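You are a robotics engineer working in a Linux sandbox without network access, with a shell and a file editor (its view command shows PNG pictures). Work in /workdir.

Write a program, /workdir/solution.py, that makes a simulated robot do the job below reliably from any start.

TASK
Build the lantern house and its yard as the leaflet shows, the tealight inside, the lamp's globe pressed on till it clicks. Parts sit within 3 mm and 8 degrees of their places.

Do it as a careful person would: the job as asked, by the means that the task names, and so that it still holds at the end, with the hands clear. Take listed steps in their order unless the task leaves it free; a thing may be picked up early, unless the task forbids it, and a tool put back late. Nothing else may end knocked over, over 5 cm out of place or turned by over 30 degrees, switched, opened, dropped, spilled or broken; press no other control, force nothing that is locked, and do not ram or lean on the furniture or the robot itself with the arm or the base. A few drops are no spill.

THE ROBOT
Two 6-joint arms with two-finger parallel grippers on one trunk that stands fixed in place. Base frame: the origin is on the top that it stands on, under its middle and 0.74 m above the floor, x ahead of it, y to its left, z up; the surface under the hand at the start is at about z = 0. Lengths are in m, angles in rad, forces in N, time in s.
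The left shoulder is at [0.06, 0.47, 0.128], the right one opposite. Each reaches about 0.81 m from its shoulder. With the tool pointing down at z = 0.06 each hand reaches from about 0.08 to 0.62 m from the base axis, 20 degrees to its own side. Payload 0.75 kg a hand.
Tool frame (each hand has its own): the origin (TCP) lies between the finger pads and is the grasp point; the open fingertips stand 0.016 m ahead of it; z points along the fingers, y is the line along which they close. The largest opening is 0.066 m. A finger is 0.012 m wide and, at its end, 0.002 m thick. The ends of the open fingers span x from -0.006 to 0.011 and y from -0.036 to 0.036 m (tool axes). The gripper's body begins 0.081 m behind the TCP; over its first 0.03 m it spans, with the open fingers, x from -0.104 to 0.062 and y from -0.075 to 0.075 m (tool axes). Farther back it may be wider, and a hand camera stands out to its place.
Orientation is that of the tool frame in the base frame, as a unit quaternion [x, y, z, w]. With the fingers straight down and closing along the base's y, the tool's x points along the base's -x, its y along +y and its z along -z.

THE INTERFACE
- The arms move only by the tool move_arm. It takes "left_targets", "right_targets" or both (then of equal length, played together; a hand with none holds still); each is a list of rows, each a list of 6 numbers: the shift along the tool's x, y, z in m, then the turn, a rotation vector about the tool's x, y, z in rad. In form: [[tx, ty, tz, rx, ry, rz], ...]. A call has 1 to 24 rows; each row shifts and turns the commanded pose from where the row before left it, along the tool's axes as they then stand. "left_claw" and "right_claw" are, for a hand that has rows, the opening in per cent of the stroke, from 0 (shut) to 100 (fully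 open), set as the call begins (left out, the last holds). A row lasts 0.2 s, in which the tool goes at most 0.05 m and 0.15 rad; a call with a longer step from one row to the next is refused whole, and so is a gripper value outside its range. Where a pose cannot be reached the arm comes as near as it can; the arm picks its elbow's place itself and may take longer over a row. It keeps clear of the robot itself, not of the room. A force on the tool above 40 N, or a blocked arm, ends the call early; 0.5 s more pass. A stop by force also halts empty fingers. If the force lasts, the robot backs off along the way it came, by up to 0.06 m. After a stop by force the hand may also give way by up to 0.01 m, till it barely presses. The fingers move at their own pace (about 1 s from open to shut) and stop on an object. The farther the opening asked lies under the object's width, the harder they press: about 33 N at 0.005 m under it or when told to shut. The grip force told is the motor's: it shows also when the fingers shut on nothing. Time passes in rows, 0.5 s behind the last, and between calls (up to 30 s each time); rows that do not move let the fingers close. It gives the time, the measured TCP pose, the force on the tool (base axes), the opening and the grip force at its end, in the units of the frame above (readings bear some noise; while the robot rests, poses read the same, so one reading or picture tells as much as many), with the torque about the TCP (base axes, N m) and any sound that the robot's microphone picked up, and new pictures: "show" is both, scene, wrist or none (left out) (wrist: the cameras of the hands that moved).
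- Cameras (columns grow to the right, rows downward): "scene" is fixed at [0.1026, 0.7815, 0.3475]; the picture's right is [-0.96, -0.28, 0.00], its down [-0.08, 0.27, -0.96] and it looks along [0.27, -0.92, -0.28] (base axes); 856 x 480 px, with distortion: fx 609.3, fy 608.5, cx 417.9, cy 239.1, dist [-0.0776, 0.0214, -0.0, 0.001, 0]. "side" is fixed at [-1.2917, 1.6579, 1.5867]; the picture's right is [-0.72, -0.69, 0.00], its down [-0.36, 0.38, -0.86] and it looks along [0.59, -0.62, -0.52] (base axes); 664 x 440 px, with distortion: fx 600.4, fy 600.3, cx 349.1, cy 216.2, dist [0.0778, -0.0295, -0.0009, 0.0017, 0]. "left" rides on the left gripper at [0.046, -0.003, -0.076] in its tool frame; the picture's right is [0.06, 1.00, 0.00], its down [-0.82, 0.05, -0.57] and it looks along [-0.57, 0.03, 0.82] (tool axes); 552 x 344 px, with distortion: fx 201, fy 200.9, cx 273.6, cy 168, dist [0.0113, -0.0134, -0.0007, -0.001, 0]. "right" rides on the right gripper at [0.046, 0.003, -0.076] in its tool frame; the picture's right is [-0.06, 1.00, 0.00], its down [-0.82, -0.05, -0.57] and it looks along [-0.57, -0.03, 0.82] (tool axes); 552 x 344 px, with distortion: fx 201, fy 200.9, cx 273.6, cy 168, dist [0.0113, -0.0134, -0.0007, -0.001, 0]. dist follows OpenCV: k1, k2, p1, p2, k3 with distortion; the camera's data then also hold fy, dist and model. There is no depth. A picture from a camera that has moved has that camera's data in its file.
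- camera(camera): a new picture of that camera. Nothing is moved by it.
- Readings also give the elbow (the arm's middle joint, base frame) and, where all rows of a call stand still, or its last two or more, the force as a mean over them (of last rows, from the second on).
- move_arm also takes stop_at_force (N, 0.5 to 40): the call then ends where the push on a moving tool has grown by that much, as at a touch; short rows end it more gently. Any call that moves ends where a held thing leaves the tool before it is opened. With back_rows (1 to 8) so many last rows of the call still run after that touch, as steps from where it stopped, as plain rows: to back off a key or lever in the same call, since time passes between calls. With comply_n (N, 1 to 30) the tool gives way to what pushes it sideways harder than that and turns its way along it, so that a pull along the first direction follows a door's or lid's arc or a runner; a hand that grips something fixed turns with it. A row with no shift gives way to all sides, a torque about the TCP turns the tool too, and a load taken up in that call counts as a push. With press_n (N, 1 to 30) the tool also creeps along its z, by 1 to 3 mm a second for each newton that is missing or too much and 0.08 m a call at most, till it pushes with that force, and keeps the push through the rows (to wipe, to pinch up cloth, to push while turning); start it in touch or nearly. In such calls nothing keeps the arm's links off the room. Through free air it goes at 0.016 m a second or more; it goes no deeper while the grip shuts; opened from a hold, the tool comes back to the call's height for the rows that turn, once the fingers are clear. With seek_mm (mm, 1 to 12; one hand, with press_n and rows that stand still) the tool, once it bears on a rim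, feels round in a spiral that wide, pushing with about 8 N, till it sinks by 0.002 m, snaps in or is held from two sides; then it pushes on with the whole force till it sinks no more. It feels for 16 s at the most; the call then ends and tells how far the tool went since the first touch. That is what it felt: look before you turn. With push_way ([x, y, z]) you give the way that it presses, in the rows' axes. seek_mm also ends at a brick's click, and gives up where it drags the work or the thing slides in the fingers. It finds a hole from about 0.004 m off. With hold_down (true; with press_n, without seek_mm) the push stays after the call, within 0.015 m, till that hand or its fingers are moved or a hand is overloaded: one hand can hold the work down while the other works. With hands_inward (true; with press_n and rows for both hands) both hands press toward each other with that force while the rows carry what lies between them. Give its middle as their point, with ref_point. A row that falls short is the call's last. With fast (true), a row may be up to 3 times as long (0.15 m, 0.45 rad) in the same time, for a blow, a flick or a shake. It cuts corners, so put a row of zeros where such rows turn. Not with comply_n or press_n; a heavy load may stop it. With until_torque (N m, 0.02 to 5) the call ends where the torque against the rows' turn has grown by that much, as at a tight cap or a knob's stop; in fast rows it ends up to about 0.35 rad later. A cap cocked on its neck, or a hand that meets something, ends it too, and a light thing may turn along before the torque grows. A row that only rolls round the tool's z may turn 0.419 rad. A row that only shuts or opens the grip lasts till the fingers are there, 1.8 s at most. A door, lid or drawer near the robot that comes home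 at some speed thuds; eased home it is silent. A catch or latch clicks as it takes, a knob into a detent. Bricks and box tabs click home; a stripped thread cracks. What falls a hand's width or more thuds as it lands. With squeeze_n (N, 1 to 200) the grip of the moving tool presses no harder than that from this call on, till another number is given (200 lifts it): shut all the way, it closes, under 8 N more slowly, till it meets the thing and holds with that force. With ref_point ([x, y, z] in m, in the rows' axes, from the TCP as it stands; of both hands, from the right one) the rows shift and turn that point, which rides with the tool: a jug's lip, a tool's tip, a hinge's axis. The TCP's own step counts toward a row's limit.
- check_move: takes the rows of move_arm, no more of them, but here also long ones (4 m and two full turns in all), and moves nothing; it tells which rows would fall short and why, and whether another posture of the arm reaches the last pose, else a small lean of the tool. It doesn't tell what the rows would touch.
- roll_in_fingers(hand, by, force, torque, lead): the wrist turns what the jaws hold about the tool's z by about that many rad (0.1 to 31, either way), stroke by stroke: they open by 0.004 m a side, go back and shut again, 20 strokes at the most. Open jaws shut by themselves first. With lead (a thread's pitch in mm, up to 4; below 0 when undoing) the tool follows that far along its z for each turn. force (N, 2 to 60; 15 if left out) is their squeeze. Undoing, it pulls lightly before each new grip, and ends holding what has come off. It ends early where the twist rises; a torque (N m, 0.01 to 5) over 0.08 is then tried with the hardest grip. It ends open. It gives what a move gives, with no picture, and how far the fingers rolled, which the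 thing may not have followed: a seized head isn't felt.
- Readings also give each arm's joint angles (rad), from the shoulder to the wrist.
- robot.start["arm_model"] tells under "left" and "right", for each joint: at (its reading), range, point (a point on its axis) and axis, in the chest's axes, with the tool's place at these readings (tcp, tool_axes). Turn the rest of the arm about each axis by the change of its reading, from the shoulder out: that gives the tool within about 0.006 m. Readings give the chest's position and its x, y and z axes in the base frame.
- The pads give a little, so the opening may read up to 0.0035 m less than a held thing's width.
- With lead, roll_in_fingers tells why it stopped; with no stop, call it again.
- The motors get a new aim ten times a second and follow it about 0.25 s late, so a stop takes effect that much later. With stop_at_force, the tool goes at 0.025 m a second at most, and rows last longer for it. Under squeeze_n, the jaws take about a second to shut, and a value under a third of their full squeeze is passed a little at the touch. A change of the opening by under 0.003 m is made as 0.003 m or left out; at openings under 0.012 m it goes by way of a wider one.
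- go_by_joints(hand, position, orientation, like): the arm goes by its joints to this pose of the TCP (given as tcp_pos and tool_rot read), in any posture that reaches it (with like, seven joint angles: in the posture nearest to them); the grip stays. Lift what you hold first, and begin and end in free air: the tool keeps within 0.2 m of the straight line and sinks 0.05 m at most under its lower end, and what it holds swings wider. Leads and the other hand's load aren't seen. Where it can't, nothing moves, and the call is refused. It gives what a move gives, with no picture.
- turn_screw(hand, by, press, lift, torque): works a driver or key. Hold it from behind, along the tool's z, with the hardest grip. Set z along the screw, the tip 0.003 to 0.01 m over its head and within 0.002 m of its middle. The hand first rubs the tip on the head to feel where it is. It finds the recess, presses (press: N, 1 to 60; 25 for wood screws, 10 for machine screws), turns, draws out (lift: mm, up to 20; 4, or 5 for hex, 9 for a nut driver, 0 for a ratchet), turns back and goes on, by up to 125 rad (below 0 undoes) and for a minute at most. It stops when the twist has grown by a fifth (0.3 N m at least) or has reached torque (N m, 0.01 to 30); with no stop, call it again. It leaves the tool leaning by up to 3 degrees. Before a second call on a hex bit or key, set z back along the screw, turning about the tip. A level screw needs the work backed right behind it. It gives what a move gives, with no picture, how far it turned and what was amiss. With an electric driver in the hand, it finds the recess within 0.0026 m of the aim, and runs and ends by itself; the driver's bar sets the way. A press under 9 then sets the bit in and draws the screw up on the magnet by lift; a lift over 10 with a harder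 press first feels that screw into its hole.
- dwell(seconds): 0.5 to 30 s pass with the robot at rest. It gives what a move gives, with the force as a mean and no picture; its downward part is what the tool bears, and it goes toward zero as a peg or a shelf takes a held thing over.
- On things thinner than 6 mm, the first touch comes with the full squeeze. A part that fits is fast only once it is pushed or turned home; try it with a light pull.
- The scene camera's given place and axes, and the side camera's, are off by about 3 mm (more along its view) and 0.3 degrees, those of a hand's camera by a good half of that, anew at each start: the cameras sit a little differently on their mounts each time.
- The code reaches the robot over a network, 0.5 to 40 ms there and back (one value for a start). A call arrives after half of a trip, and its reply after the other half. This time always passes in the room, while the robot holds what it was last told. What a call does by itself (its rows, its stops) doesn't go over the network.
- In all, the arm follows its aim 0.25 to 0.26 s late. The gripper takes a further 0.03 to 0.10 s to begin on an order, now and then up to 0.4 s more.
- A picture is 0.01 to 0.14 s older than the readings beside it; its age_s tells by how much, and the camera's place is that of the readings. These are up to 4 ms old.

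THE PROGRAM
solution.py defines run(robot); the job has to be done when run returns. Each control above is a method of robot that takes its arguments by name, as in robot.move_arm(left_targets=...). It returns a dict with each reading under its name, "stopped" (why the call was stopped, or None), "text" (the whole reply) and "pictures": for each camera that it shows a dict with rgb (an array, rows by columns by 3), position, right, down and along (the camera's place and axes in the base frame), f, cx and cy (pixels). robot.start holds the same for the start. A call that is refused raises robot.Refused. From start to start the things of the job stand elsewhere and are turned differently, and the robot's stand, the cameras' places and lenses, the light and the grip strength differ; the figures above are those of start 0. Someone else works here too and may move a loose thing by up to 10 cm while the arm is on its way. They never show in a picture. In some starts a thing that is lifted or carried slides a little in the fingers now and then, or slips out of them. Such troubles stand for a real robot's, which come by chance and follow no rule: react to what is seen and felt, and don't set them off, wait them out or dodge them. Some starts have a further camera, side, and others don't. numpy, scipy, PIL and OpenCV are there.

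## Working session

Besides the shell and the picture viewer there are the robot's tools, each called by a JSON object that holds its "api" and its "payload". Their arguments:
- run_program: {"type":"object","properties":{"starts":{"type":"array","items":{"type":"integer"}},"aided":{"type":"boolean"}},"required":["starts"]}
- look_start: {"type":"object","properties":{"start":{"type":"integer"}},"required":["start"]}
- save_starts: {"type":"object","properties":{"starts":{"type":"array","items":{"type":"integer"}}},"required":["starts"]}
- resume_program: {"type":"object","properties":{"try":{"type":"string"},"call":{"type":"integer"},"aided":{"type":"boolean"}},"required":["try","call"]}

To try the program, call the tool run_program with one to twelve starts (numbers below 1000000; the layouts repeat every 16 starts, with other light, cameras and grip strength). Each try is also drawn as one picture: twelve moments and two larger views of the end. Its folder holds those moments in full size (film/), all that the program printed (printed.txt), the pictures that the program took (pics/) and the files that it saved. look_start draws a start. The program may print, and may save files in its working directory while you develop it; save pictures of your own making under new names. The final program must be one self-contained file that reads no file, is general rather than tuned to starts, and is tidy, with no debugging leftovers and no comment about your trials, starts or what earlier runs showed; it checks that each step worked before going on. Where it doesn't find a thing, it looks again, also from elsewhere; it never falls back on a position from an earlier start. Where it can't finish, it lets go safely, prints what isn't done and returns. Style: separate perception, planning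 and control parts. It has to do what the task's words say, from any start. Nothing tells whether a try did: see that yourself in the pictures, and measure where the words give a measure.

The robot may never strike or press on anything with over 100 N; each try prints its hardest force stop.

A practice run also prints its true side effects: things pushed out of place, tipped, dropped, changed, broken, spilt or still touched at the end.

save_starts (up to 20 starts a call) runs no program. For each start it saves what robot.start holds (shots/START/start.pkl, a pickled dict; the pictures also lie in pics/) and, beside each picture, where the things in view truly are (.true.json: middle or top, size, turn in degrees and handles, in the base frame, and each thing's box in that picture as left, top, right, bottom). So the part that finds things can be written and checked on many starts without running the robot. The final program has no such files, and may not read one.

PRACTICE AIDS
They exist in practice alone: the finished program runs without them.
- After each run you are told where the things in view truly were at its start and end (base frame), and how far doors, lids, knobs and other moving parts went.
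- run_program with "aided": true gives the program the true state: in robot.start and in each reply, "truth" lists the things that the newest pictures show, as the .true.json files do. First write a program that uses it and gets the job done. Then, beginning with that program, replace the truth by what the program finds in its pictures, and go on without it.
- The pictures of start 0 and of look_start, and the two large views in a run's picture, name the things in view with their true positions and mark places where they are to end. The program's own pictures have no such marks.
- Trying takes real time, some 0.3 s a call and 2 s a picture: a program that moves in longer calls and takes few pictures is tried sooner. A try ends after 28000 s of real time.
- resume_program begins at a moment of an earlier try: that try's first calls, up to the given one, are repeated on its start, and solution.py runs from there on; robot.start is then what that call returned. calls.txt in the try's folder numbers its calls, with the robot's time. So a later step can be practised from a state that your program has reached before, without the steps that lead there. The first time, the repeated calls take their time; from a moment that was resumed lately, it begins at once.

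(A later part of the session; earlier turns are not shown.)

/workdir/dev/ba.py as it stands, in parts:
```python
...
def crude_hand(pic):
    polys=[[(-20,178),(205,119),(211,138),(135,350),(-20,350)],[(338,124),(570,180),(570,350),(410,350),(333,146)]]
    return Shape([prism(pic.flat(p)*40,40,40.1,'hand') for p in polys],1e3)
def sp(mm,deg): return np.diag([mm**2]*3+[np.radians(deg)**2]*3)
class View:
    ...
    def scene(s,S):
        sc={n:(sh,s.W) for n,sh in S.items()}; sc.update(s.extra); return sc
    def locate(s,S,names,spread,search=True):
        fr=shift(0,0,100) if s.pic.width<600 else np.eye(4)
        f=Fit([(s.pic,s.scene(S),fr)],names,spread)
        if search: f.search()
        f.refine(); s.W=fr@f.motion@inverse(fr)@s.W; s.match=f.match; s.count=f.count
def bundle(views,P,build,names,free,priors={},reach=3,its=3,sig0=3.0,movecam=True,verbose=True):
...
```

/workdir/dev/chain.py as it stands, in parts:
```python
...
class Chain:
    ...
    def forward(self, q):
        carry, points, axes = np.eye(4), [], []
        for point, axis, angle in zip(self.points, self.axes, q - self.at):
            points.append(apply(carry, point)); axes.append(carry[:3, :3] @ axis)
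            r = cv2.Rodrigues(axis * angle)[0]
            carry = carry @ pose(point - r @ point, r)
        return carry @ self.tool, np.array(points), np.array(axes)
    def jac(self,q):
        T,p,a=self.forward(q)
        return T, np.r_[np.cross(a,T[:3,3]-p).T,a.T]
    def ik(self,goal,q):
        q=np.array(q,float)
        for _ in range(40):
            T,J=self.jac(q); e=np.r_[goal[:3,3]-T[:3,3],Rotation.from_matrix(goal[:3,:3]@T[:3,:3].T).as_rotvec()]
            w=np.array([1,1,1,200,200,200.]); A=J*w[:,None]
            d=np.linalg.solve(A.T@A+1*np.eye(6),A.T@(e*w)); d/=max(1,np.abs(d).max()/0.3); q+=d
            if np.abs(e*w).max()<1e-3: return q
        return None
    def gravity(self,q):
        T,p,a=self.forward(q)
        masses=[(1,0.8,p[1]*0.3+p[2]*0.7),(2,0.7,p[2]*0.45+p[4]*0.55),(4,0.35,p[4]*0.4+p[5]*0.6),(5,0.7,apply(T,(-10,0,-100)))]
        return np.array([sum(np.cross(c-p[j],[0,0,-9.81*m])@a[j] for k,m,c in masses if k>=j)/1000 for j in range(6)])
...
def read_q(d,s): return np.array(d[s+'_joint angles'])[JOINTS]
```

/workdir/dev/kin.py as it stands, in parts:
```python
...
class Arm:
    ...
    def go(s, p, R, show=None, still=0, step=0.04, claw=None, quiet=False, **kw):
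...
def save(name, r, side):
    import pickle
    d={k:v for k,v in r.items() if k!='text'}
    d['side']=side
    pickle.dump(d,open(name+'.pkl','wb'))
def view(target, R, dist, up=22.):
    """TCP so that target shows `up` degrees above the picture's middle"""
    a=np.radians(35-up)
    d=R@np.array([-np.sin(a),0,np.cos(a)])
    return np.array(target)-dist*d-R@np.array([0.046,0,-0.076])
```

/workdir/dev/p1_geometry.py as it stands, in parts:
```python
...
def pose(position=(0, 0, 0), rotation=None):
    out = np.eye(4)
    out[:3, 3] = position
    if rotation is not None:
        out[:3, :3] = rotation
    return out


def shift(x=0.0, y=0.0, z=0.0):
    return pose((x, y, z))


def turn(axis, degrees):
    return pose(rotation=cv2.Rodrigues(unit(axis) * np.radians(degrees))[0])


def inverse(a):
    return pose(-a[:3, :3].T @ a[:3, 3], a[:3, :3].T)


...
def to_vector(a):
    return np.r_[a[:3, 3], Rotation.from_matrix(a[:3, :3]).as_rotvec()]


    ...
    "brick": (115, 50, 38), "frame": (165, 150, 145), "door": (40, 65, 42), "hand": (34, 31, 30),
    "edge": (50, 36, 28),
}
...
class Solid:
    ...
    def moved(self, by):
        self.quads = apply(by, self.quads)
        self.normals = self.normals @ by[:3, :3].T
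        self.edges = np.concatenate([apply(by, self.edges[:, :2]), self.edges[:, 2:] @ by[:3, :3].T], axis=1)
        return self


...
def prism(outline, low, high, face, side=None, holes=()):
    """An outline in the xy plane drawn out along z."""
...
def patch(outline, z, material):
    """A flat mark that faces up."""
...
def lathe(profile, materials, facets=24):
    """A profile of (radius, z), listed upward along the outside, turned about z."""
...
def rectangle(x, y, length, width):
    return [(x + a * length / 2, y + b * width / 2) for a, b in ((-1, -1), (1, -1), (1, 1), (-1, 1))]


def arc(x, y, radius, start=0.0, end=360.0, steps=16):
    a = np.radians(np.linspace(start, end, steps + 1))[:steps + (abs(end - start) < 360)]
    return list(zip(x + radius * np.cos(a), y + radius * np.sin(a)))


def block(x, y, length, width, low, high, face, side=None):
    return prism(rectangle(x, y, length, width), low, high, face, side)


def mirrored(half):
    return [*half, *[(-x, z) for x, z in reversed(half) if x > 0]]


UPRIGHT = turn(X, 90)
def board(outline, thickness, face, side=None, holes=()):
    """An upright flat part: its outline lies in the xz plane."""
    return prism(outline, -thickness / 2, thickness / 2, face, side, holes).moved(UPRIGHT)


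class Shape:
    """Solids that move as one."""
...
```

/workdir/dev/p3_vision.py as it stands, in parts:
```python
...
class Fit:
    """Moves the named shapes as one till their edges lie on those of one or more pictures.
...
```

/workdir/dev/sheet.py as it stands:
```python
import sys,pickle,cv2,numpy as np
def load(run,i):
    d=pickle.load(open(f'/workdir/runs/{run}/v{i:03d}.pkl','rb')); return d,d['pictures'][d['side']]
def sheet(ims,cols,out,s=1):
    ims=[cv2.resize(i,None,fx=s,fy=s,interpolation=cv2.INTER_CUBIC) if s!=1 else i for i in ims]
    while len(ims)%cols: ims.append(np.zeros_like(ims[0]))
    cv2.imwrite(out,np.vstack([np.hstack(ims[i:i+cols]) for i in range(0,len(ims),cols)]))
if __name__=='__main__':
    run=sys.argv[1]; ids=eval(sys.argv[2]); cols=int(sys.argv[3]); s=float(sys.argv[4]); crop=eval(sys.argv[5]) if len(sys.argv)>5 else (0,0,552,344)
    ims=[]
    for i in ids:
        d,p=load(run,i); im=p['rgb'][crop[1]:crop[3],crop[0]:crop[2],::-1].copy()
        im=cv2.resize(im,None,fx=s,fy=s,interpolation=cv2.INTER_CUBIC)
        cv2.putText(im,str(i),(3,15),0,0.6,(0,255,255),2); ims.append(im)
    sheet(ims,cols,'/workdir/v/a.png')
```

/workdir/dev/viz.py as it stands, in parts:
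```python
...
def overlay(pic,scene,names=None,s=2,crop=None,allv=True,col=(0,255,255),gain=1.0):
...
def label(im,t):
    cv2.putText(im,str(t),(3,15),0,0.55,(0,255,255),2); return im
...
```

View /workdir/v/a.png

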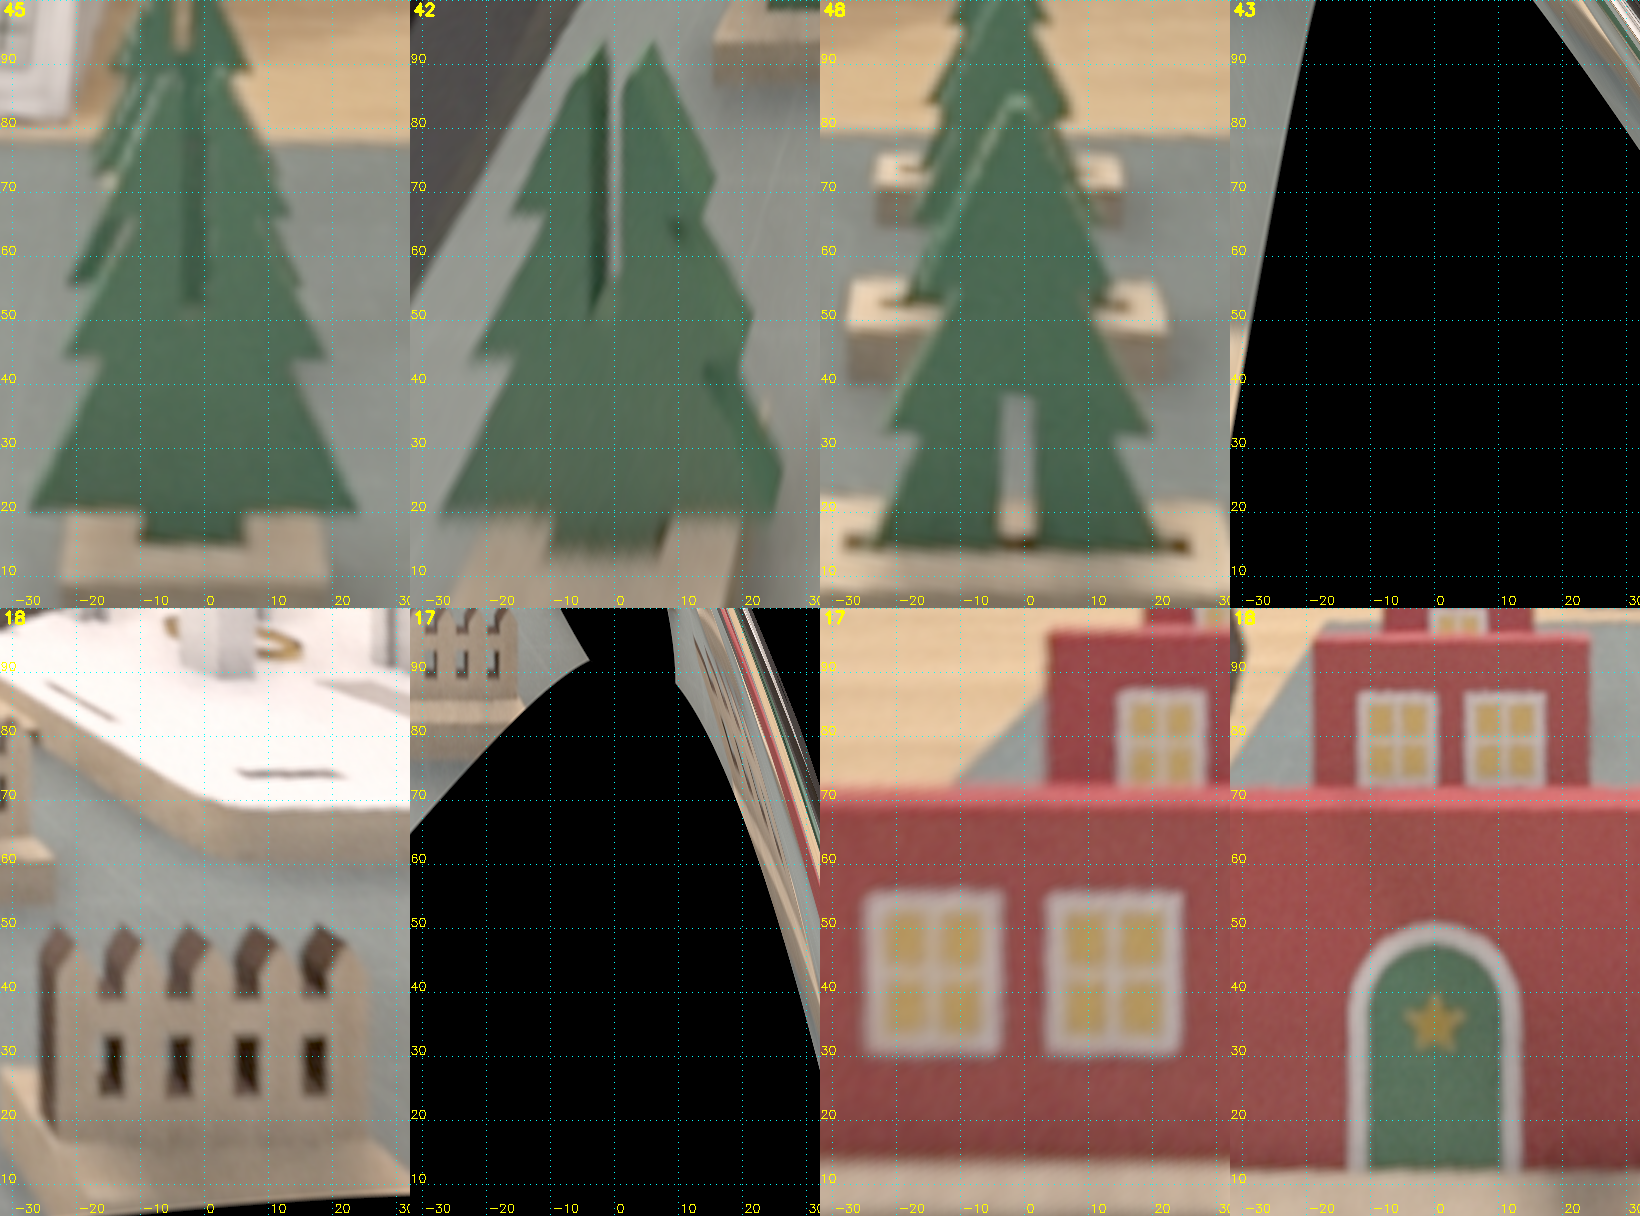

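```bash
cd /workdir/dev; python3 - <<'EOF'
import re
s=open('p1_geometry.py').read()
s=s.replace('''"edge": (50, 36, 28),''','''"edge": (50, 36, 28), "shade": (135, 103, 74), "pane": (160, 118, 55),''')
open('p1_geometry.py','w').write(s)
EOF
cat > gmodel.py <<'EOF'
from p1_geometry import *
import json,os
P=dict(mz=9,mx0=200,mx1=520,my0=-414,my1=356,
 px=420,py=-33.5,pl=170,pw=260,pz=25,pr=10.5,
 f1x=-70,f1y=92,f2x=-70,f2y=34,f3x=-24,f3y=116,fl=30,fw=4,
 t1x=45,t1y=95,t2x=45,t2y=-95,t3x=-40,t3y=-95,tl=16,tw=4,
 lx=-58,ly=-32,lr=2.9,ax0=-82,ax1=-8,ay=0,aw=24,
 hx=32,hy=0,hl=62,hw=78,ps=14,ph=60,rx=32,ry=0,ro=22,ri=19.3,rh=4.3,
 wz=9.3,wh=64,ww=73,sw=57,wt=5,wx=264,wy=286,gx=68,
 fx=264,fy=176,tx=334.4,ty=-249,qx=334,qy=-354,lpx=254,lpy=-294,
 hz=19,hwid=16,hl_w=92,hl_s=76,hl_f=48,hl_t=40,hl_q=64,hl_l=22,hwl=22,
 cl=50,cw=8,cz=17,cg=1,
 # firs
 a0=26,a1=14.5,b1=24,a2=20.5,a3=9.5,b3=46,a4=15,b5=80,a5=0.6,sl=2.2,sq=32,st=32,tt=70,tm=4,tc=4,tz=23.5,qz=9.3,ft=3.6,tabw=7.8,
 # fence
 fz=20,fh=32,fs=28,fg=10.4,fp=3.2,fr0=8,fr1=17,fr2=23,fet=3.6,
 # decals
 dw=13,dh=33,di=10,wiw=22,wi0=25,wi1=51,wio=14,
 # lamp
 l0=19,lr0=6.5,l1=30,l2=36,lr1=3.5,l3=80,lr2=7.5,l4=83,lr3=2.5,l5=93)
if os.path.exists('/workdir/dev/P.json'): P.update(json.load(open('/workdir/dev/P.json')))
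class O:
    def __init__(s,d): s.__dict__.update(d)
def fir(p,tabbed):
    tiers=[(p.a0,0),(p.a1,p.b1),(p.a2,p.b1),(p.a3,p.b3),(p.a4,p.b3)]
    if tabbed: half=[(p.tabw,-14),(p.tabw,0),*tiers,(p.a4+(p.a5-p.a4)*(p.tt-p.b3)/(p.b5-p.b3),p.tt),(p.tm,p.tt),(p.sl,p.tt-p.tc),(p.sl,p.st)]
    else: half=[(p.sl,p.sq),(p.sl,0),*tiers,(p.a5,p.b5)]
    return [board(mirrored(half),p.ft,'fir')]
def fence(p):
    top=[]
    for k in (2,1,0,-1,-2):
        c=k*p.fg
        top+=[(c+p.fp,p.fr2),(c+p.fp,p.fs),(c,p.fh),(c-p.fp,p.fs),(c-p.fp,p.fr2)]
    e=2*p.fg+p.fp
    holes=[rectangle(k*p.fg,(p.fr0+p.fr1)/2,p.fg-2*p.fp,p.fr1-p.fr0) for k in (-1.5,-.5,.5,1.5)]
    return [board([(-e,0),(-14.8,0),(-14.8,-10),(14.8,-10),(14.8,0),(e,0),*top[1:-1]],p.fet,'fence','burnt',holes)]
def wall(p,kind):
    w=p.sw if kind==2 else p.ww
    so=[board(rectangle(0,p.wh/2,w,p.wh),p.wt,'red')]
    for side in (0,180):
        mv=turn(Z,side)@UPRIGHT
        if kind==0:
            so+=[patch([(-p.dw,1),(p.dw,1),*arc(0,p.dh,p.dw,0,180,8)],p.wt/2,'frame').moved(mv),patch([(-p.di,1),(p.di,1),*arc(0,p.dh,p.di,0,180,8)],p.wt/2+.03,'door').moved(mv)]
        else:
            for c in ((-p.wio,p.wio) if kind==1 else (0,)): so.append(patch(rectangle(c,(p.wi0+p.wi1)/2,p.wiw,p.wi1-p.wi0),p.wt/2,'frame').moved(mv))
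    return so
def lamp(p): return [lathe([(0,10),(2.8,10),(2.8,p.l0),(p.lr0,p.l0),(p.lr0,p.l1),(p.lr1,p.l2),(p.lr1,p.l3),(p.lr2,p.l3),(p.lr2,p.l4),(p.lr3,p.l4),(p.lr3,p.l5),(0,p.l5)],'iron')]
def at(so,x,y,z): return [s.moved(shift(x,y,z)@turn(Z,-90)) for s in so]
def build(P,skip=()):
    p=O(P); S={}
    S['table']=Shape([patch(rectangle(250,0,700,1300),0,'table')],1e3)
    S['mat']=Shape([prism([(p.mx0,p.my0),(p.mx1,p.my0),(p.mx1,p.my1),(p.mx0,p.my1)],0,p.mz,'mat','edge')],3)
    a,b=p.pl/2-p.pr,p.pw/2-p.pr
    out=arc(a,b,p.pr,0,90,4)+arc(-a,b,p.pr,90,180,4)+arc(-a,-b,p.pr,180,270,4)+arc(a,-b,p.pr,270,360,4)
    so=[prism(out,p.mz-p.pz,0,'snow','rim')]
    for x,y,l,w in ((p.f1x,p.f1y,p.fw,p.fl),(p.f2x,p.f2y,p.fw,p.fl),(p.f3x,p.f3y,p.fl,p.fw),(p.t1x,p.t1y,p.tw,p.tl),(p.t2x,p.t2y,p.tw,p.tl),(p.t3x,p.t3y,p.tw,p.tl)):
        so.append(patch(rectangle(x,y,l,w),0,'hole'))
    so.append(patch(arc(p.lx,p.ly,p.lr),0,'hole'))
    so.append(patch(rectangle((p.ax0+p.ax1)/2,p.ay,p.ax1-p.ax0,p.aw),0,'path'))
    so.append(lathe([(p.ro,0),(p.ro,p.rh),(p.ri,p.rh),(p.ri,0)],'brass').moved(shift(p.rx,p.ry)))
    C=shift(p.px,p.py,p.pz)
    S['plate']=Shape([s.moved(C) for s in so])
    S['posts']=Shape([block(p.hx+a*p.hl/2,p.hy+b*p.hw/2,p.ps,p.ps,0,p.ph,'snow','post').moved(C) for a in (-1,1) for b in (-1,1)])
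    S['cleats']=Shape([block(p.px+a*(p.pl/2+p.cg+p.cw/2),p.py,p.cw,p.cl,p.mz,p.cz,'wood','shade') for a in (-1,1)]+[block(p.px,p.py+a*(p.pw/2+p.cg+p.cw/2),p.cl,p.cw,p.mz,p.cz,'wood','shade') for a in (-1,1)])
    S['walls']=Shape(sum([at(wall(p,min(i,2)),p.wx+i*p.gx,p.wy,p.wz) for i in range(4)],[]))
    S['fences']=Shape(sum([at(fence(p),p.fx+i*p.gx,p.fy,p.fz) for i in range(3)],[]))
    S['firs']=Shape(sum([at(fir(p,1),p.tx+i*p.gx,p.ty,p.tz)+at(fir(p,0),p.qx+i*p.gx,p.qy,p.qz) for i in range(3)],[]))
    S['lamp']=Shape(at(lamp(p),p.lpx,p.lpy,0))
    B=lambda x,y,w,l: block(x,y,w,l,p.mz,p.hz,'wood','shade')
    h=[B(p.wx+i*p.gx,p.wy,p.hwid,p.hl_w if i<2 else p.hl_s) for i in range(4)]
    for i in range(3): h+=[B(p.fx+i*p.gx,p.fy,p.hwid,p.hl_f),B(p.qx+i*p.gx,p.ty,p.hwid,p.hl_t),B(p.qx+i*p.gx,p.qy,p.hwid,p.hl_q)]
    h.append(B(p.lpx,p.lpy,p.hwl,p.hl_l))
    S['holders']=Shape(h)
    return S
EOF
rm P.json
cat > t2.py <<'EOF'
from ba import *
from gmodel import P,build
S=build(P); names=['plate','holders','walls','cleats','mat','fences','firs','lamp']
views=[]; W=pickle.load(open('W.pkl','rb'))
for i in list(range(0,22))+list(range(26,53)):
    d,p=load('004_start0',i); v=View(('004_start0',i),p,W['004_start0',i]@shift(0,0,-3)); v.extra={'hand':(crude_hand(v.pic),np.eye(4))}
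    v.locate(S,names,sp(3,1)); views.append(v)
for i in range(16):
    s=pickle.load(open(f'../shots/{i}/start.pkl','rb')); t=[x for x in json.load(open(f'../shots/{i}/pics/000_side.true.json'))['things']+json.load(open(f'../shots/{i}/pics/000_scene.true.json'))['things'] if x['name']=='lamp post'][0]['centre']
    v=View(('shot',i),s['pictures']['scene']); v.W=v.W@shift(t[0]*1000-254,t[1]*1000+294,0); W0=v.W.copy()
    v.locate(S,names,sp(8,0.5)); views.append(v); e=to_vector(W0@inverse(v.W)); print(i,e[:3].round(1),np.degrees(e[3:]).round(2),round(v.match,2))
pri=dict(wx=(264,.02),wy=(286,.02),gx=(68,.02),qy=(-354,.03),qx=(334,.03),ty=(-249,.1),tx=(334.4,.1),fx=(264,.1),fy=(176,.1),mz=(9,.02),wz=(9.2,.02),wh=(64,.05),lpx=(254,.1),lpy=(-294,.1),qz=(9.2,.05))
free=[k for k in P if k not in('hx','hy','hl','hw','ps','ph')]
for reach in (5,3):
    good=[v for v in views if v.match>0.25]
    bundle(good,P,build,names,free,pri,reach=reach,its=3)
    S=build(P)
    for v in views: v.locate(S,names,sp(2,.5))
    print([(v.key[1],round(v.match,2)) for v in views])
json.dump(P,open('P.json','w')); pickle.dump({v.key:v.W for v in views},open('W.pkl','wb'))
sheet([label(overlay(v.pic,v.scene(S),list(S),s=1.5,crop=(0,0,552,220),gain=1.4),v.key[1]) for v in views[:49] if v.key[1] in (17,45,48,52)],2,'/workdir/v/a.png')
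EOF
time python3 t2.py
```

```text
0 [-0.4 -1.6  1.8] [-0.17  0.01  0.3 ] 0.66
1 [ 0.2 -4.6 -1.4] [0.35 0.14 0.06] 0.67
2 [-0.3 -0.2  4.5] [-0.29  0.29 -0.37] 0.59
3 [-3.5  1.3 -3.4] [-0.04 -0.22 -0.03] 0.57
4 [ -0.8 -10.8  -0.2] [-0.38  0.37 -0.46] 0.61
5 [ -2.1 -14.9   5.5] [-0.77  0.44  0.3 ] 0.55
6 [ -1.9 -10.2   5.3] [-0.4   0.3  -0.18] 0.61
7 [ 0.9 -0.1 11.2] [-0.33  0.44  0.02] 0.56
8 [-2.1 -1.8 -1. ] [0.11 0.14 0.17] 0.62
9 [-2.5 -4.6  4.4] [-0.11  0.34  0.04] 0.6
10 [ 0.4 -3.4  4.2] [-0.41  0.3   0.05] 0.62
11 [-0.9 -5.7  4.1] [-0.07  0.19 -0.03] 0.59
12 [-3.4 -2.1 -4.8] [-0.03 -0.34  0.26] 0.63
13 [5.3 1.4 0.1] [-0.17 -0.01  0.24] 0.62
14 [  2.2 -12.    9.7] [-0.75 -0.08 -0.26] 0.56
15 [-2.9 -8.8 -8.6] [-0.22  0.12  0.21] 0.62
it 0 n 65267 mad 0.464 maxstep 5.19
it 1 n 67861 mad 0.316 maxstep 3.81
it 2 n 68817 mad 0.288 maxstep 3.64
mz=8.82 mx0=199.49 mx1=527.58 my0=-423.95(~0.2) my1=363.42 px=421.79 py=-33.90 pl=170.40 pw=260.47 pz=24.24 pr=10.90 f1x=-69.91 f1y=91.88 f2x=-69.94 f2y=33.86 f3x=-23.97 f3y=115.91 fl=29.95 fw=4.00 t1x=45.03 t1y=95.13 t2x=45.01 t2y=-95.13 t3x=-40.03 t3y=-95.06 tl=16.11 tw=3.98 lx=-57.97 ly=-32.08 lr=2.89 ax0=-81.96 ax1=-7.91 ay=-0.10 aw=24.01 rx=31.91 ry=-0.25 ro=21.84 ri=19.45 rh=4.78 wz=9.17 wh=63.79 ww=72.41 sw=56.31 wt=5.08 wx=263.92 wy=286.00 gx=67.89 fx=264.08 fy=176.11 tx=334.22 ty=-248.96 qx=334.19 qy=-354.03 lpx=254.04 lpy=-293.85 hz=19.08 hwid=17.68 hl_w=93.23 hl_s=77.51 hl_f=49.79 hl_t=40.31 hl_q=66.25 hl_l=24.56 hwl=24.19 cl=49.44 cw=9.34 cz=14.89 cg=0.71 a0=26.23 a1=14.41 b1=25.36 a2=20.83 a3=9.17 b3=47.64 a4=14.96 b5=76.59 a5=1.47 sl=2.29 sq=32.74(~0.2) st=31.61(~0.2) tt=68.91 tm=3.96 tc=2.30(~0.2) tz=23.67 qz=10.33 ft=3.32 tabw=8.43 fz=20.79 fh=30.75 fs=25.61 fg=10.48 fp=3.11 fr0=6.90 fr1=16.45 fr2=21.90 fet=3.84 dw=13.35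 dh=33.00 di=10.31 wiw=20.91 wi0=25.34 wi1=50.72 wio=13.97 l0=19.48(~0.2) lr0=7.26 l1=28.32(~0.3) l2=36.73(~0.4) lr1=4.00 l3=81.10 lr2=7.37 l4=83.44 lr3=2.51 l5=91.04(~0.2)
[(0, 0.78), (1, 0.8), (2, 0.86), (3, 0.82), (4, 0.92), (5, 0.8), (6, 0.84), (7, 0.85), (8, 0.88), (9, 0.79), (10, 0.75), (11, 0.84), (12, 0.84), (13, 0.76), (14, 0.76), (15, 0.76), (16, 0.74), (17, 0.74), (18, 0.79), (19, 0.76), (20, 0.76), (21, 0.76), (26, 0.8), (27, 0.79), (28, 0.75), (29, 0.8), (30, 0.79), (31, 0.77), (32, 0.85), (33, 0.89), (34, 0.83), (35, 0.82), (36, 0.85), (37, 0.86), (38, 0.79), (39, 0.75), (40, 0.78), (41, 0.84), (42, 0.8), (43, 0.76), (44, 0.79), (45, 0.8), (46, 0.75), (47, 0.67), (48, 0.77), (49, 0.71), (50, 0.75), (51, 0.74), (52, 0.71), (0, 0.77), (1, 0.74), (2, 0.75), (3, 0.76), (4, 0.66), (5, 0.72), (6, 0.64), (7, 0.79), (8, 0.77), (9, 0.66), (10, 0.79), (11, 0.76), (12, 0.82), (13, 0.78), (14, 0.78), (15, 0.7)]
it 0 n 67714 mad 0.267 maxstep 3.07
it 1 n 67785 mad 0.253 maxstep 2.19
it 2 n 67757 mad 0.242 maxstep 1.62
mz=8.75 mx0=199.37 mx1=528.07 my0=-430.83 my1=365.49 px=421.88 py=-34.03 pl=170.46 pw=260.58 pz=24.54 pr=10.86 f1x=-69.96 f1y=91.94 f2x=-69.98 f2y=33.88 f3x=-24.00 f3y=115.99 fl=29.98 fw=4.00 t1x=45.03 t1y=95.17 t2x=45.02 t2y=-95.17 t3x=-40.05 t3y=-95.12 tl=16.11 tw=3.97 lx=-58.01 ly=-32.12 lr=2.89 ax0=-82.01 ax1=-7.92 ay=-0.11 aw=24.04 rx=31.97 ry=-0.20 ro=21.86 ri=19.33 rh=4.77 wz=9.16 wh=63.75 ww=72.51 sw=56.35 wt=5.06 wx=263.95 wy=286.01 gx=67.92 fx=264.05 fy=176.08 tx=334.23 ty=-249.11 qx=334.11 qy=-354.02 lpx=254.05 lpy=-293.93 hz=19.68 hwid=17.94 hl_w=92.96 hl_s=76.95(~0.2) hl_f=49.87 hl_t=40.11 hl_q=66.27 hl_l=24.46 hwl=24.18 cl=49.66 cw=9.44 cz=15.15 cg=0.67 a0=26.58 a1=14.33 b1=26.22 a2=20.78 a3=9.10 b3=48.52 a4=14.97 b5=77.40 a5=1.45 sl=2.32 sq=33.44(~0.2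) st=32.34(~0.2) tt=69.57 tm=4.08 tc=2.02(~0.2) tz=23.22 qz=10.08 ft=3.39 tabw=8.38 fz=20.94 fh=30.79 fs=25.65 fg=10.48 fp=3.11 fr0=6.91 fr1=16.48 fr2=21.90 fet=3.83 dw=13.37 dh=32.80 di=10.32 wiw=20.94 wi0=25.23 wi1=50.59 wio=13.99 l0=19.94(~0.2) lr0=7.26 l1=28.80(~0.3) l2=37.42(~0.4) lr1=3.98 l3=81.64 lr2=7.36 l4=83.84 lr3=2.29 l5=91.15(~0.2)
[(0, 0.78), (1, 0.81), (2, 0.87), (3, 0.83), (4, 0.93), (5, 0.79), (6, 0.84), (7, 0.84), (8, 0.88), (9, 0.79), (10, 0.75), (11, 0.84), (12, 0.85), (13, 0.76), (14, 0.78), (15, 0.76), (16, 0.76), (17, 0.77), (18, 0.84), (19, 0.8), (20, 0.81), (21, 0.75), (26, 0.78), (27, 0.81), (28, 0.75), (29, 0.8), (30, 0.79), (31, 0.78), (32, 0.84), (33, 0.89), (34, 0.83), (35, 0.82), (36, 0.85), (37, 0.85), (38, 0.78), (39, 0.72), (40, 0.81), (41, 0.84), (42, 0.8), (43, 0.8), (44, 0.82), (45, 0.85), (46, 0.81), (47, 0.74), (48, 0.78), (49, 0.71), (50, 0.77), (51, 0.75), (52, 0.72), (0, 0.79), (1, 0.76), (2, 0.74), (3, 0.77), (4, 0.68), (5, 0.72), (6, 0.67), (7, 0.78), (8, 0.75), (9, 0.71), (10, 0.8), (11, 0.74), (12, 0.82), (13, 0.81), (14, 0.78), (15, 0.74)]
real	3m48.685s
user	4m2.500s
sys	0m26.797s
```

View /workdir/v/a.png

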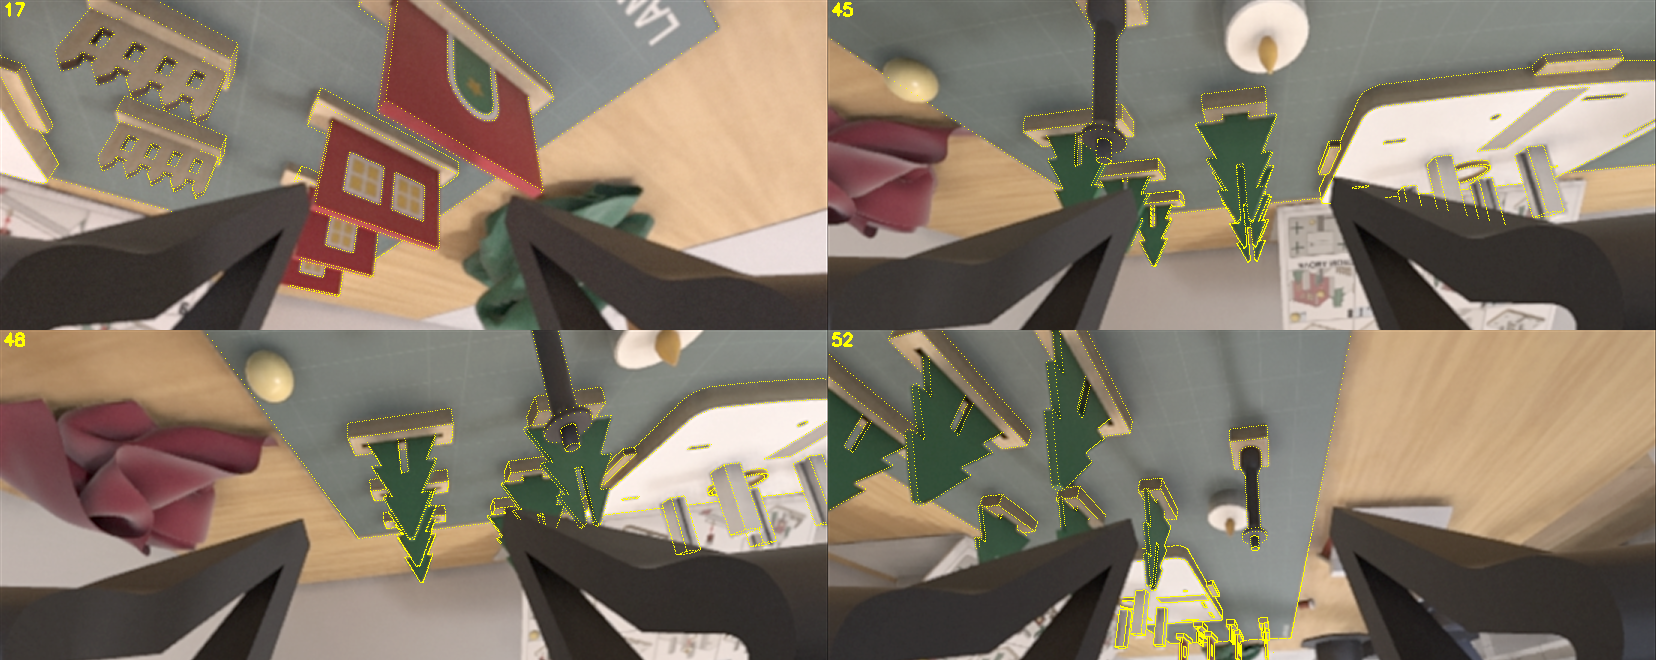

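```bash
cd /workdir
cat > solution.py <<'EOF'
import sys; sys.path.insert(0,'/workdir/dev')
import kin, pickle
from chain import *
def run(robot):
    np.set_printoptions(precision=2,suppress=True,linewidth=200)
    L, R = kin.Arm(robot,'left'), kin.Arm(robot,'right')
    tool=kin.tool
    R.go([0.3,-0.3,0.25], tool(),quiet=True)
    C=Chain(robot.start,'left')
    T0=pose((420,20,150),tool(-60,20))
    L.go(T0[:3,3]/1000,T0[:3,:3],still=2)
    q0=C.ik(T0,read_q(L.r,'left')); log=[]
    def cmd(q,still=0,step=0.04):
        T=C.forward(q)[0]; r=L.go(T[:3,3]/1000,T[:3,:3],still=still,quiet=True,step=step)
        log.append((q.copy(),{k:v for k,v in r.items() if k not in('pictures','text')}))
    q=q0.copy()
    for n,d,st in ((12,0.004,0),(22,-0.004,0),(3,0,5),(14,0.004,2),(8,0.001,2),(3,0,5)):
        for i in range(n): q=q+d; cmd(q,st)
    rng=np.random.default_rng(1)
    for i in range(24):
        cmd(q0+rng.normal(size=6)*0.05,2 if i%2 else 0)
        if i%2==0: cmd(log[-1][0],2)
    pickle.dump(log,open('fric.pkl','wb'))
    n=[0]
    def snap(A,r):
        kin.save('v%03d'%n[0],r,A.side); n[0]+=1
    def look(A,target,yaw,pitch,dist,roll=0,up=22,zmin=0.105):
        T=tool(yaw,pitch,roll); p=kin.view(target,T,dist,up)
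        while p[2]<zmin: dist+=0.005; p=kin.view(target,T,dist,up)
        if kin.reach(A.side,p,T)>0.598 or kin.reach(A.side,p,T)<0.33: print('skip',target,yaw,pitch); return
        r=A.go(p,T,show='wrist',still=2,quiet=True); print(n[0],A.side,target,yaw,pitch,round(dist,3),p.round(3),r['stopped']); snap(A,r)
    # fingers, own camera and scene camera
    L.go([0.47,0.48,0.26],tool(0,0))
    for yaw,claw in ((75,100),(30,100),(-15,100),(-15,50),(-15,0),(75,0)):
        r=L.go([0.48,0.48,0.235],tool(yaw,0),claw=claw,still=7,show='both',quiet=True); snap(L,r)
    L.go([0.38,0.06,0.2],tool(-45,10))
    for claw in (0,10,25,50,75,100):
        r=L.go([0.39,0.0,0.12],tool(-45,10),claw=claw,still=6,show='wrist',quiet=True); print(n[0],r['left_grip_width']); snap(L,r)
    for t,yaw,pitch in (((423,5,85),-45,0),((423,5,85),0,15),((423,5,85),-90,15),((485,5,85),-45,22),((454,-34,85),-50,45)):
        look(L,np.array(t)/1000,yaw,pitch,0.08,zmin=0.115,up=28)
    L.go([0.3,0.1,0.2],tool(-45,10))
    for yaw,pitch in ((-90,35),(-60,35),(-30,30),(0,20),(-60,0),(-120,20)):
        look(L,[0.25,0.042,0.04],yaw,pitch,0.12,zmin=0.115)
    L.go([0.3,0.3,0.2],tool(0,0))
    for yaw,pitch in ((90,0),(60,25),(90,25),(120,20),(30,10)):
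        look(R,[0.25,0.042,0.04],yaw,pitch,0.12,zmin=0.115)
    R.go([0.24,-0.17,0.2],tool(45,0))
    for yaw,pitch in ((90,0),(45,0),(0,0),(120,0)):
        look(R,[0.225,-0.197,0.025],yaw,pitch,0.1,zmin=0.11)
EOF
```

```text
(no output)
```

{"api": "run_program", "payload": {"starts": [8]}}

```text
start 8: the program ran to its end; ended at 191 s after 133 calls; force stops 0; side effects: none; picture: runs/005_start8/film.png
truly, at the start (base frame, m): battery tealight middle [0.225, -0.197, 0.027], turned 50.0 degrees; door wall middle [0.264, 0.286, 0.041], turned -90.0 degrees; two window wall middle [0.332, 0.286, 0.041], turned -90.0 degrees; short wall middle [0.4, 0.286, 0.041], turned -90.0 degrees; short wall middle [0.468, 0.286, 0.041], turned -90.0 degrees; picket fence middle [0.264, 0.176, 0.031], turned -90.0 degrees; picket fence middle [0.332, 0.176, 0.031], turned -90.0 degrees; picket fence middle [0.4, 0.176, 0.031], turned -90.0 degrees; tabbed fir half middle [0.335, -0.249, 0.052], turned -90.0 degrees; pointed fir half middle [0.334, -0.354, 0.049], turned -90.0 degrees; tabbed fir half middle [0.403, -0.249, 0.052], turned -90.0 degrees; pointed fir half middle [0.402, -0.354, 0.049], turned -90.0 degrees; tabbed fir half middle [0.471, -0.249, 0.052], turned -90.0 degrees; pointed fir half middle [0.47, -0.354, 0.049], turned -90.0 degrees; lamp post middle [0.254, -0.294, 0.052], turned -90.0 degrees; snowy roof middle [0.25, 0.042, 0.042], turned 47.0 degrees
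truly, at the end (base frame, m): battery tealight middle [0.225, -0.197, 0.027], turned 50.0 degrees; door wall middle [0.264, 0.286, 0.041], turned -90.0 degrees; two window wall middle [0.332, 0.286, 0.041], turned -90.0 degrees; short wall middle [0.4, 0.286, 0.041], turned -90.0 degrees; short wall middle [0.468, 0.286, 0.041], turned -90.0 degrees; picket fence middle [0.264, 0.176, 0.031], turned -90.0 degrees; picket fence middle [0.332, 0.176, 0.031], turned -90.0 degrees; picket fence middle [0.4, 0.176, 0.031], turned -90.0 degrees; tabbed fir half middle [0.335, -0.249, 0.052], turned -90.0 degrees; pointed fir half middle [0.334, -0.354, 0.049], turned -90.0 degrees; tabbed fir half middle [0.403, -0.249, 0.052], turned -90.0 degrees; pointed fir half middle [0.402, -0.354, 0.049], turned -90.0 degrees; tabbed fir half middle [0.471, -0.249, 0.052], turned -90.0 degrees; pointed fir half middle [0.47, -0.354, 0.049], turned -90.0 degrees; lamp post middle [0.254, -0.294, 0.052], turned -90.0 degrees; snowy roof middle [0.25, 0.042, 0.042], turned 47.0 degrees
left [0.42 0.02 0.15] err [-1.4  0.4  4.2] [0.25 0.04 0.06] None [-6.3, 6.6, -0.1] 3.9
left [0.47 0.48 0.26] err [-5.  -0.3 -0.9] [-1.15 -0.11 -0.11] None [-12.3, -0.7, -6.8] 106.3
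left [0.38 0.06 0.2 ] err [0.2 2.8 4.1] [-0.24 -0.32  0.27] None [-8.0, 10.8, -6.1] 130.8
6 0.0
7 0.0059
8 0.0161
9 0.033
10 0.0491
11 0.066
skip [0.42 0.01 0.09] -45 0
skip [0.42 0.01 0.09] 0 15
skip [0.42 0.01 0.09] -90 15
skip [0.48 0.01 0.09] -45 22
12 left [ 0.45 -0.03  0.09] -50 45 0.085 [ 0.47 -0.05  0.12] None
left [0.3 0.1 0.2] err [ 2.3 -5.8 -7.9] [ 0.01 -0.44 -0.18] None [6.5, -9.8, 1.5] 147.4
13 left [0.25, 0.042, 0.04] -90 35 0.17 [0.25 0.09 0.12] None
14 left [0.25, 0.042, 0.04] -60 35 0.17 [0.23 0.08 0.12] None
15 left [0.25, 0.042, 0.04] -30 30 0.165 [0.22 0.06 0.12] None
16 left [0.25, 0.042, 0.04] 0 20 0.16 [0.23 0.04 0.12] None
17 left [0.25, 0.042, 0.04] -60 0 0.155 [0.26 0.03 0.12] None
18 left [0.25, 0.042, 0.04] -120 20 0.16 [0.26 0.06 0.12] None
left [0.3 0.3 0.2] err [-1.3 -0.6 -3.3] [-0.11  0.69 -0.8 ] None [-0.1, -0.2, -5.8] 164.8
19 right [0.25, 0.042, 0.04] 90 0 0.155 [0.25 0.05 0.12] None
20 right [0.25, 0.042, 0.04] 60 25 0.16 [0.24 0.02 0.12] None
21 right [0.25, 0.042, 0.04] 90 25 0.16 [0.25 0.02 0.12] None
22 right [0.25, 0.042, 0.04] 120 20 0.16 [0.26 0.03 0.12] None
23 right [0.25, 0.042, 0.04] 30 10 0.155 [0.25 0.04 0.12] None
right [ 0.24 -0.17  0.2 ] err [ 1.9  6.9 -4.7] [-0.42 -0.18  0.03] None [4.7, 8.3, 2.6] 179.5
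24 right [0.225, -0.197, 0.025] 90 0 0.17 [ 0.23 -0.19  0.12] None
25 right [0.225, -0.197, 0.025] 45 0 0.17 [ 0.23 -0.19  0.12] None
26 right [0.225, -0.197, 0.025] 0 0 0.17 [ 0.23 -0.2   0.12] None
27 right [0.225, -0.197, 0.025] 120 0 0.17 [ 0.22 -0.19  0.12] None
```

```bash
cd /workdir/dev; cat > t6.py <<'EOF'
from chain import *; import pickle
np.set_printoptions(precision=1,suppress=True,linewidth=220)
st=pickle.load(open('../shots/8/start.pkl','rb')); C=Chain(st,'left')
log=pickle.load(open('../runs/005_start8/fric.pkl','rb'))
q0=log[0][0]-0.004; pq=None
for i,(q,r) in enumerate(log):
    m=read_q(r,'left'); T,J=C.jac(m); F=np.r_[np.array(r['left_wrist_force'])/1000,r['left_ft_torque']]
    tau=J.T@F
    if i<62 and i%2 and i not in range(33,38): continue
    print(i,r['t'],'cmd',(q-q0)[0].round(4) if i<62 else ((q-pq)*1000).round(0),'meas' ,((m-q0)*1000).round(0) if i<62 else '','err',((m-q)*1000).round(0),np.array(r['left_tcp_pos'])*1000 if i<62 else '')
    pq=q
    if i>82: break
print(C.gravity(q0))
EOF
python3 t6.py
```

```text
0 4.6 cmd 0.004 meas [ 2. -3. -8.  5. 10.  4.] err [ -2.  -7. -12.   1.   6.   0.] [417.9  18.9 154.1]
2 6.3 cmd 0.012 meas [ 7.  1. 11. 12. 10.  6.] err [ -5. -11.  -1.  -0.  -2.  -6.] [412.4  18.8 145.7]
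4 7.7 cmd 0.02 meas [19.  6. 22. 17. 15. 17.] err [ -1. -14.   2.  -3.  -5.  -3.] [404.1  16.8 138.1]
6 9.1 cmd 0.028 meas [26. 14. 30. 26. 22. 24.] err [ -2. -14.   2.  -2.  -6.  -4.] [398.2  15.5 130.3]
8 10.5 cmd 0.036 meas [35. 21. 34. 33. 32. 32.] err [ -1. -15.  -2.  -3.  -4.  -4.] [390.7  13.7 123.9]
10 11.9 cmd 0.044 meas [44. 32. 41. 40. 45. 48.] err [  0. -12.  -3.  -4.   1.   4.] [383.6  13.1 115.7]
12 13.3 cmd 0.044 meas [46. 35. 46. 45. 45. 50.] err [ 2. -9.  2.  1.  1.  6.] [381.3  13.5 111.4]
14 14.8 cmd 0.036 meas [40. 35. 41. 35. 43. 45.] err [ 4. -1.  5. -1.  7.  9.] [386.1  15.2 112.9]
16 16.2 cmd 0.028 meas [30. 35. 34. 30. 36. 36.] err [2. 7. 6. 2. 8. 8.] [393.6  16.7 116.3]
18 17.6 cmd 0.02 meas [19. 35. 25. 26. 31. 18.] err [-1. 15.  5.  6. 11. -2.] [400.7  18.4 119.8]
20 19.0 cmd 0.012 meas [14. 34. 16. 14. 15. 13.] err [ 2. 22.  4.  2.  3.  1.] [408.2  18.3 123.8]
22 20.4 cmd 0.004 meas [ 5. 34.  6.  9. 15.  6.] err [ 1. 30.  2.  5. 11.  2.] [413.9  19.8 128.2]
24 22.1 cmd -0.004 meas [ -2.  30. -10.  -2.  10.   1.] err [ 2. 34. -6.  2. 14.  5.] [420.9  20.1 135.6]
26 23.5 cmd -0.012 meas [-10.  23. -17.  -9.   1.  -4.] err [ 2. 35. -5.  3. 13.  8.] [428.4  22.  142.4]
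28 24.9 cmd -0.02 meas [-19.  11. -22. -16. -13. -22.] err [ 1. 31. -2.  4.  7. -2.] [435.6  23.6 151.7]
30 26.7 cmd -0.028 meas [-28.   7. -38. -26. -18. -29.] err [  0.  35. -10.   2.  10.  -1.] [443.4  25.5 161. ]
32 28.4 cmd -0.036 meas [-35.  -6. -38. -28. -32. -34.] err [ 1. 30. -2.  8.  4.  2.] [448.3  26.5 169.8]
33 29.1 cmd -0.04 meas [-38.  -6. -50. -35. -32. -36.] err [  2.  34. -10.   5.   8.   4.] [451.9  27.3 174.7]
34 30.8 cmd -0.04 meas [-40.  -8. -52. -35. -32. -37.] err [  0.  32. -12.   5.   8.   3.] [452.9  27.5 176. ]
35 32.5 cmd -0.04 meas [-40.  -8. -52. -35. -32. -37.] err [  0.  32. -12.   5.   8.   3.] [452.8  27.7 176.7]
36 34.2 cmd -0.04 meas [-40. -10. -53. -35. -30. -37.] err [  0.  30. -13.   5.  10.   3.] [453.1  27.7 177.5]
37 35.4 cmd -0.036 meas [-38. -10. -46. -37. -30. -36.] err [ -2.  26. -10.  -1.   6.   0.] [451.1  27.6 175.2]
38 36.5 cmd -0.032 meas [-35. -10. -43. -35. -30. -32.] err [ -3.  22. -11.  -3.   2.   0.] [449.5  27.3 173.9]
40 38.7 cmd -0.024 meas [-26. -10. -27. -30. -25. -25.] err [-2. 14. -3. -6. -1. -1.] [442.4  25.6 168. ]
42 40.9 cmd -0.016 meas [-17. -10. -24. -19. -13. -18.] err [-1.  6. -8. -3.  3. -2.] [435.4  23.7 165.4]
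44 43.1 cmd -0.008 meas [-10. -10. -17. -12.  -4. -11.] err [-2. -2. -9. -4.  4. -3.] [428.5  21.9 161.9]
46 45.4 cmd 0.0 meas [-5. -8. -3.  2. -6. -6.] err [-5. -8. -3.  2. -6. -6.] [422.3  20.  156.5]
48 47.6 cmd 0.008 meas [5. 1. 4. 7. 6. 3.] err [-3. -7. -4. -1. -2. -5.] [415.4  18.8 147.7]
50 49.8 cmd 0.016 meas [12.  7. 11. 19. 13.  8.] err [-4. -9. -5.  3. -3. -8.] [408.8  16.7 141.3]
52 52.0 cmd 0.018 meas [16.  7. 20. 19. 13. 18.] err [ -2. -11.   2.   1.  -5.   0.] [405.8  17.1 137.3]
54 54.2 cmd 0.02 meas [19.  9. 27. 19. 13. 20.] err [ -1. -11.   7.  -1.  -7.   0.] [403.7  17.  135.1]
56 56.5 cmd 0.022 meas [19.  9. 27. 19. 17. 22.] err [ -3. -13.   5.  -3.  -5.   0.] [402.9  17.1 134.3]
58 58.7 cmd 0.024 meas [25. 14. 25. 23. 26. 25.] err [  1. -10.   1.  -1.   2.   1.] [399.6  16.3 131.4]
60 62.1 cmd 0.024 meas [25. 16. 23. 23. 26. 25.] err [ 1. -8. -1. -1.  2.  1.] [399.6  16.1 131.2]
62 64.5 cmd [ -7.  17.  -7. -89.  21.  -2.] meas  err [  4. -14.   7.   5.  -2.   3.] 
63 65.6 cmd [0. 0. 0. 0. 0. 0.] meas  err [  2. -13.   7.   4.   0.   3.] 
64 66.7 cmd [-44. -12.   2.  80. -44.   5.] meas  err [ 6. -2.  5. -5.  5. -0.] 
65 67.4 cmd [-10. -37. -42.  15.   1. -42.] meas  err [ 4. 21. 16. -2.  3. 11.] 
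66 68.5 cmd [0. 0. 0. 0. 0. 0.] meas  err [ 4. 19. 14.  0.  3.  9.] 
67 69.7 cmd [ -2.  -5.  25. -44.  63.  65.] meas  err [ 6. 22. -1. -0. -2.  5.] 
68 70.6 cmd [-96. -82.  -9.  -7. -54. -39.] meas  err [  5.  40. -15.   2.  19.   7.] 
69 71.7 cmd [0. 0. 0. 0. 0. 0.] meas  err [  4.  40. -17.   2.  16.   7.] 
70 73.6 cmd [241.  39. -10. 123.  22.  22.] meas  err [  2. -13.   7.  -4.  -1.   6.] 
71 74.7 cmd [-132.  -27.   27.  -97.  -94.  -67.] meas  err [ 3.  7.  7.  8. 11.  4.] 
72 75.8 cmd [0. 0. 0. 0. 0. 0.] meas  err [2. 7. 7. 8. 7. 0.] 
73 76.9 cmd [ 22.  35. -13.  -1.  63.   9.] meas  err [  1. -22.  20.   2.  -9.  -1.] 
74 77.8 cmd [ 33.  92.  21. -46.  35.   0.] meas  err [  0. -15.   6.   4.  -9.   5.] 
75 78.9 cmd [0. 0. 0. 0. 0. 0.] meas  err [  0. -13.   6.   4.  -9.   5.] 
76 80.2 cmd [ 14. -98.  30.  40. -99.   9.] meas  err [ 2. 25.  0. -3.  6. -2.] 
77 81.0 cmd [-41.  67. -95. -54.  72.  -8.] meas  err [  4. -15.  17.   2. -11.   6.] 
78 82.1 cmd [0. 0. 0. 0. 0. 0.] meas  err [  4. -12.  11.  -1.  -5.   6.] 
79 83.2 cmd [  9.  24. -33.  68.  51.   8.] meas  err [  0. -20.  23.  -3. -15.   2.] 
80 83.9 cmd [-52.  -0.  95.  32. -78. -59.] meas  err [  8. -20.  11.  -2.  -2.   7.] 
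81 85.0 cmd [0. 0. 0. 0. 0. 0.] meas  err [  6. -20.  13.   2.  -2.   7.] 
82 86.1 cmd [ 35. -60.  26. -35. -64.  14.] meas  err [ 3. 24.  2.  4.  1.  2.] 
83 86.8 cmd [ 50.  56. -71. -10. 104.  83.] meas  err [ -2. -13.  13.   5. -10.  -6.] 
[ 0.   9.3  4.6 -0.1  0.4 -0. ]
```

```bash
cd /workdir/dev; python3 -c "
from sheet import *
ims=[]
for i in range(6):
    d,p=load('005_start8',i); ims.append(d['pictures']['scene']['rgb'][:,:,::-1][40:480,300:856])
ims=[np.clip(255*(x/255.)**0.6,0,255).astype(np.uint8) for x in ims]
sheet(ims,3,'../v/b.png')
"
```

```text
(no output)
```

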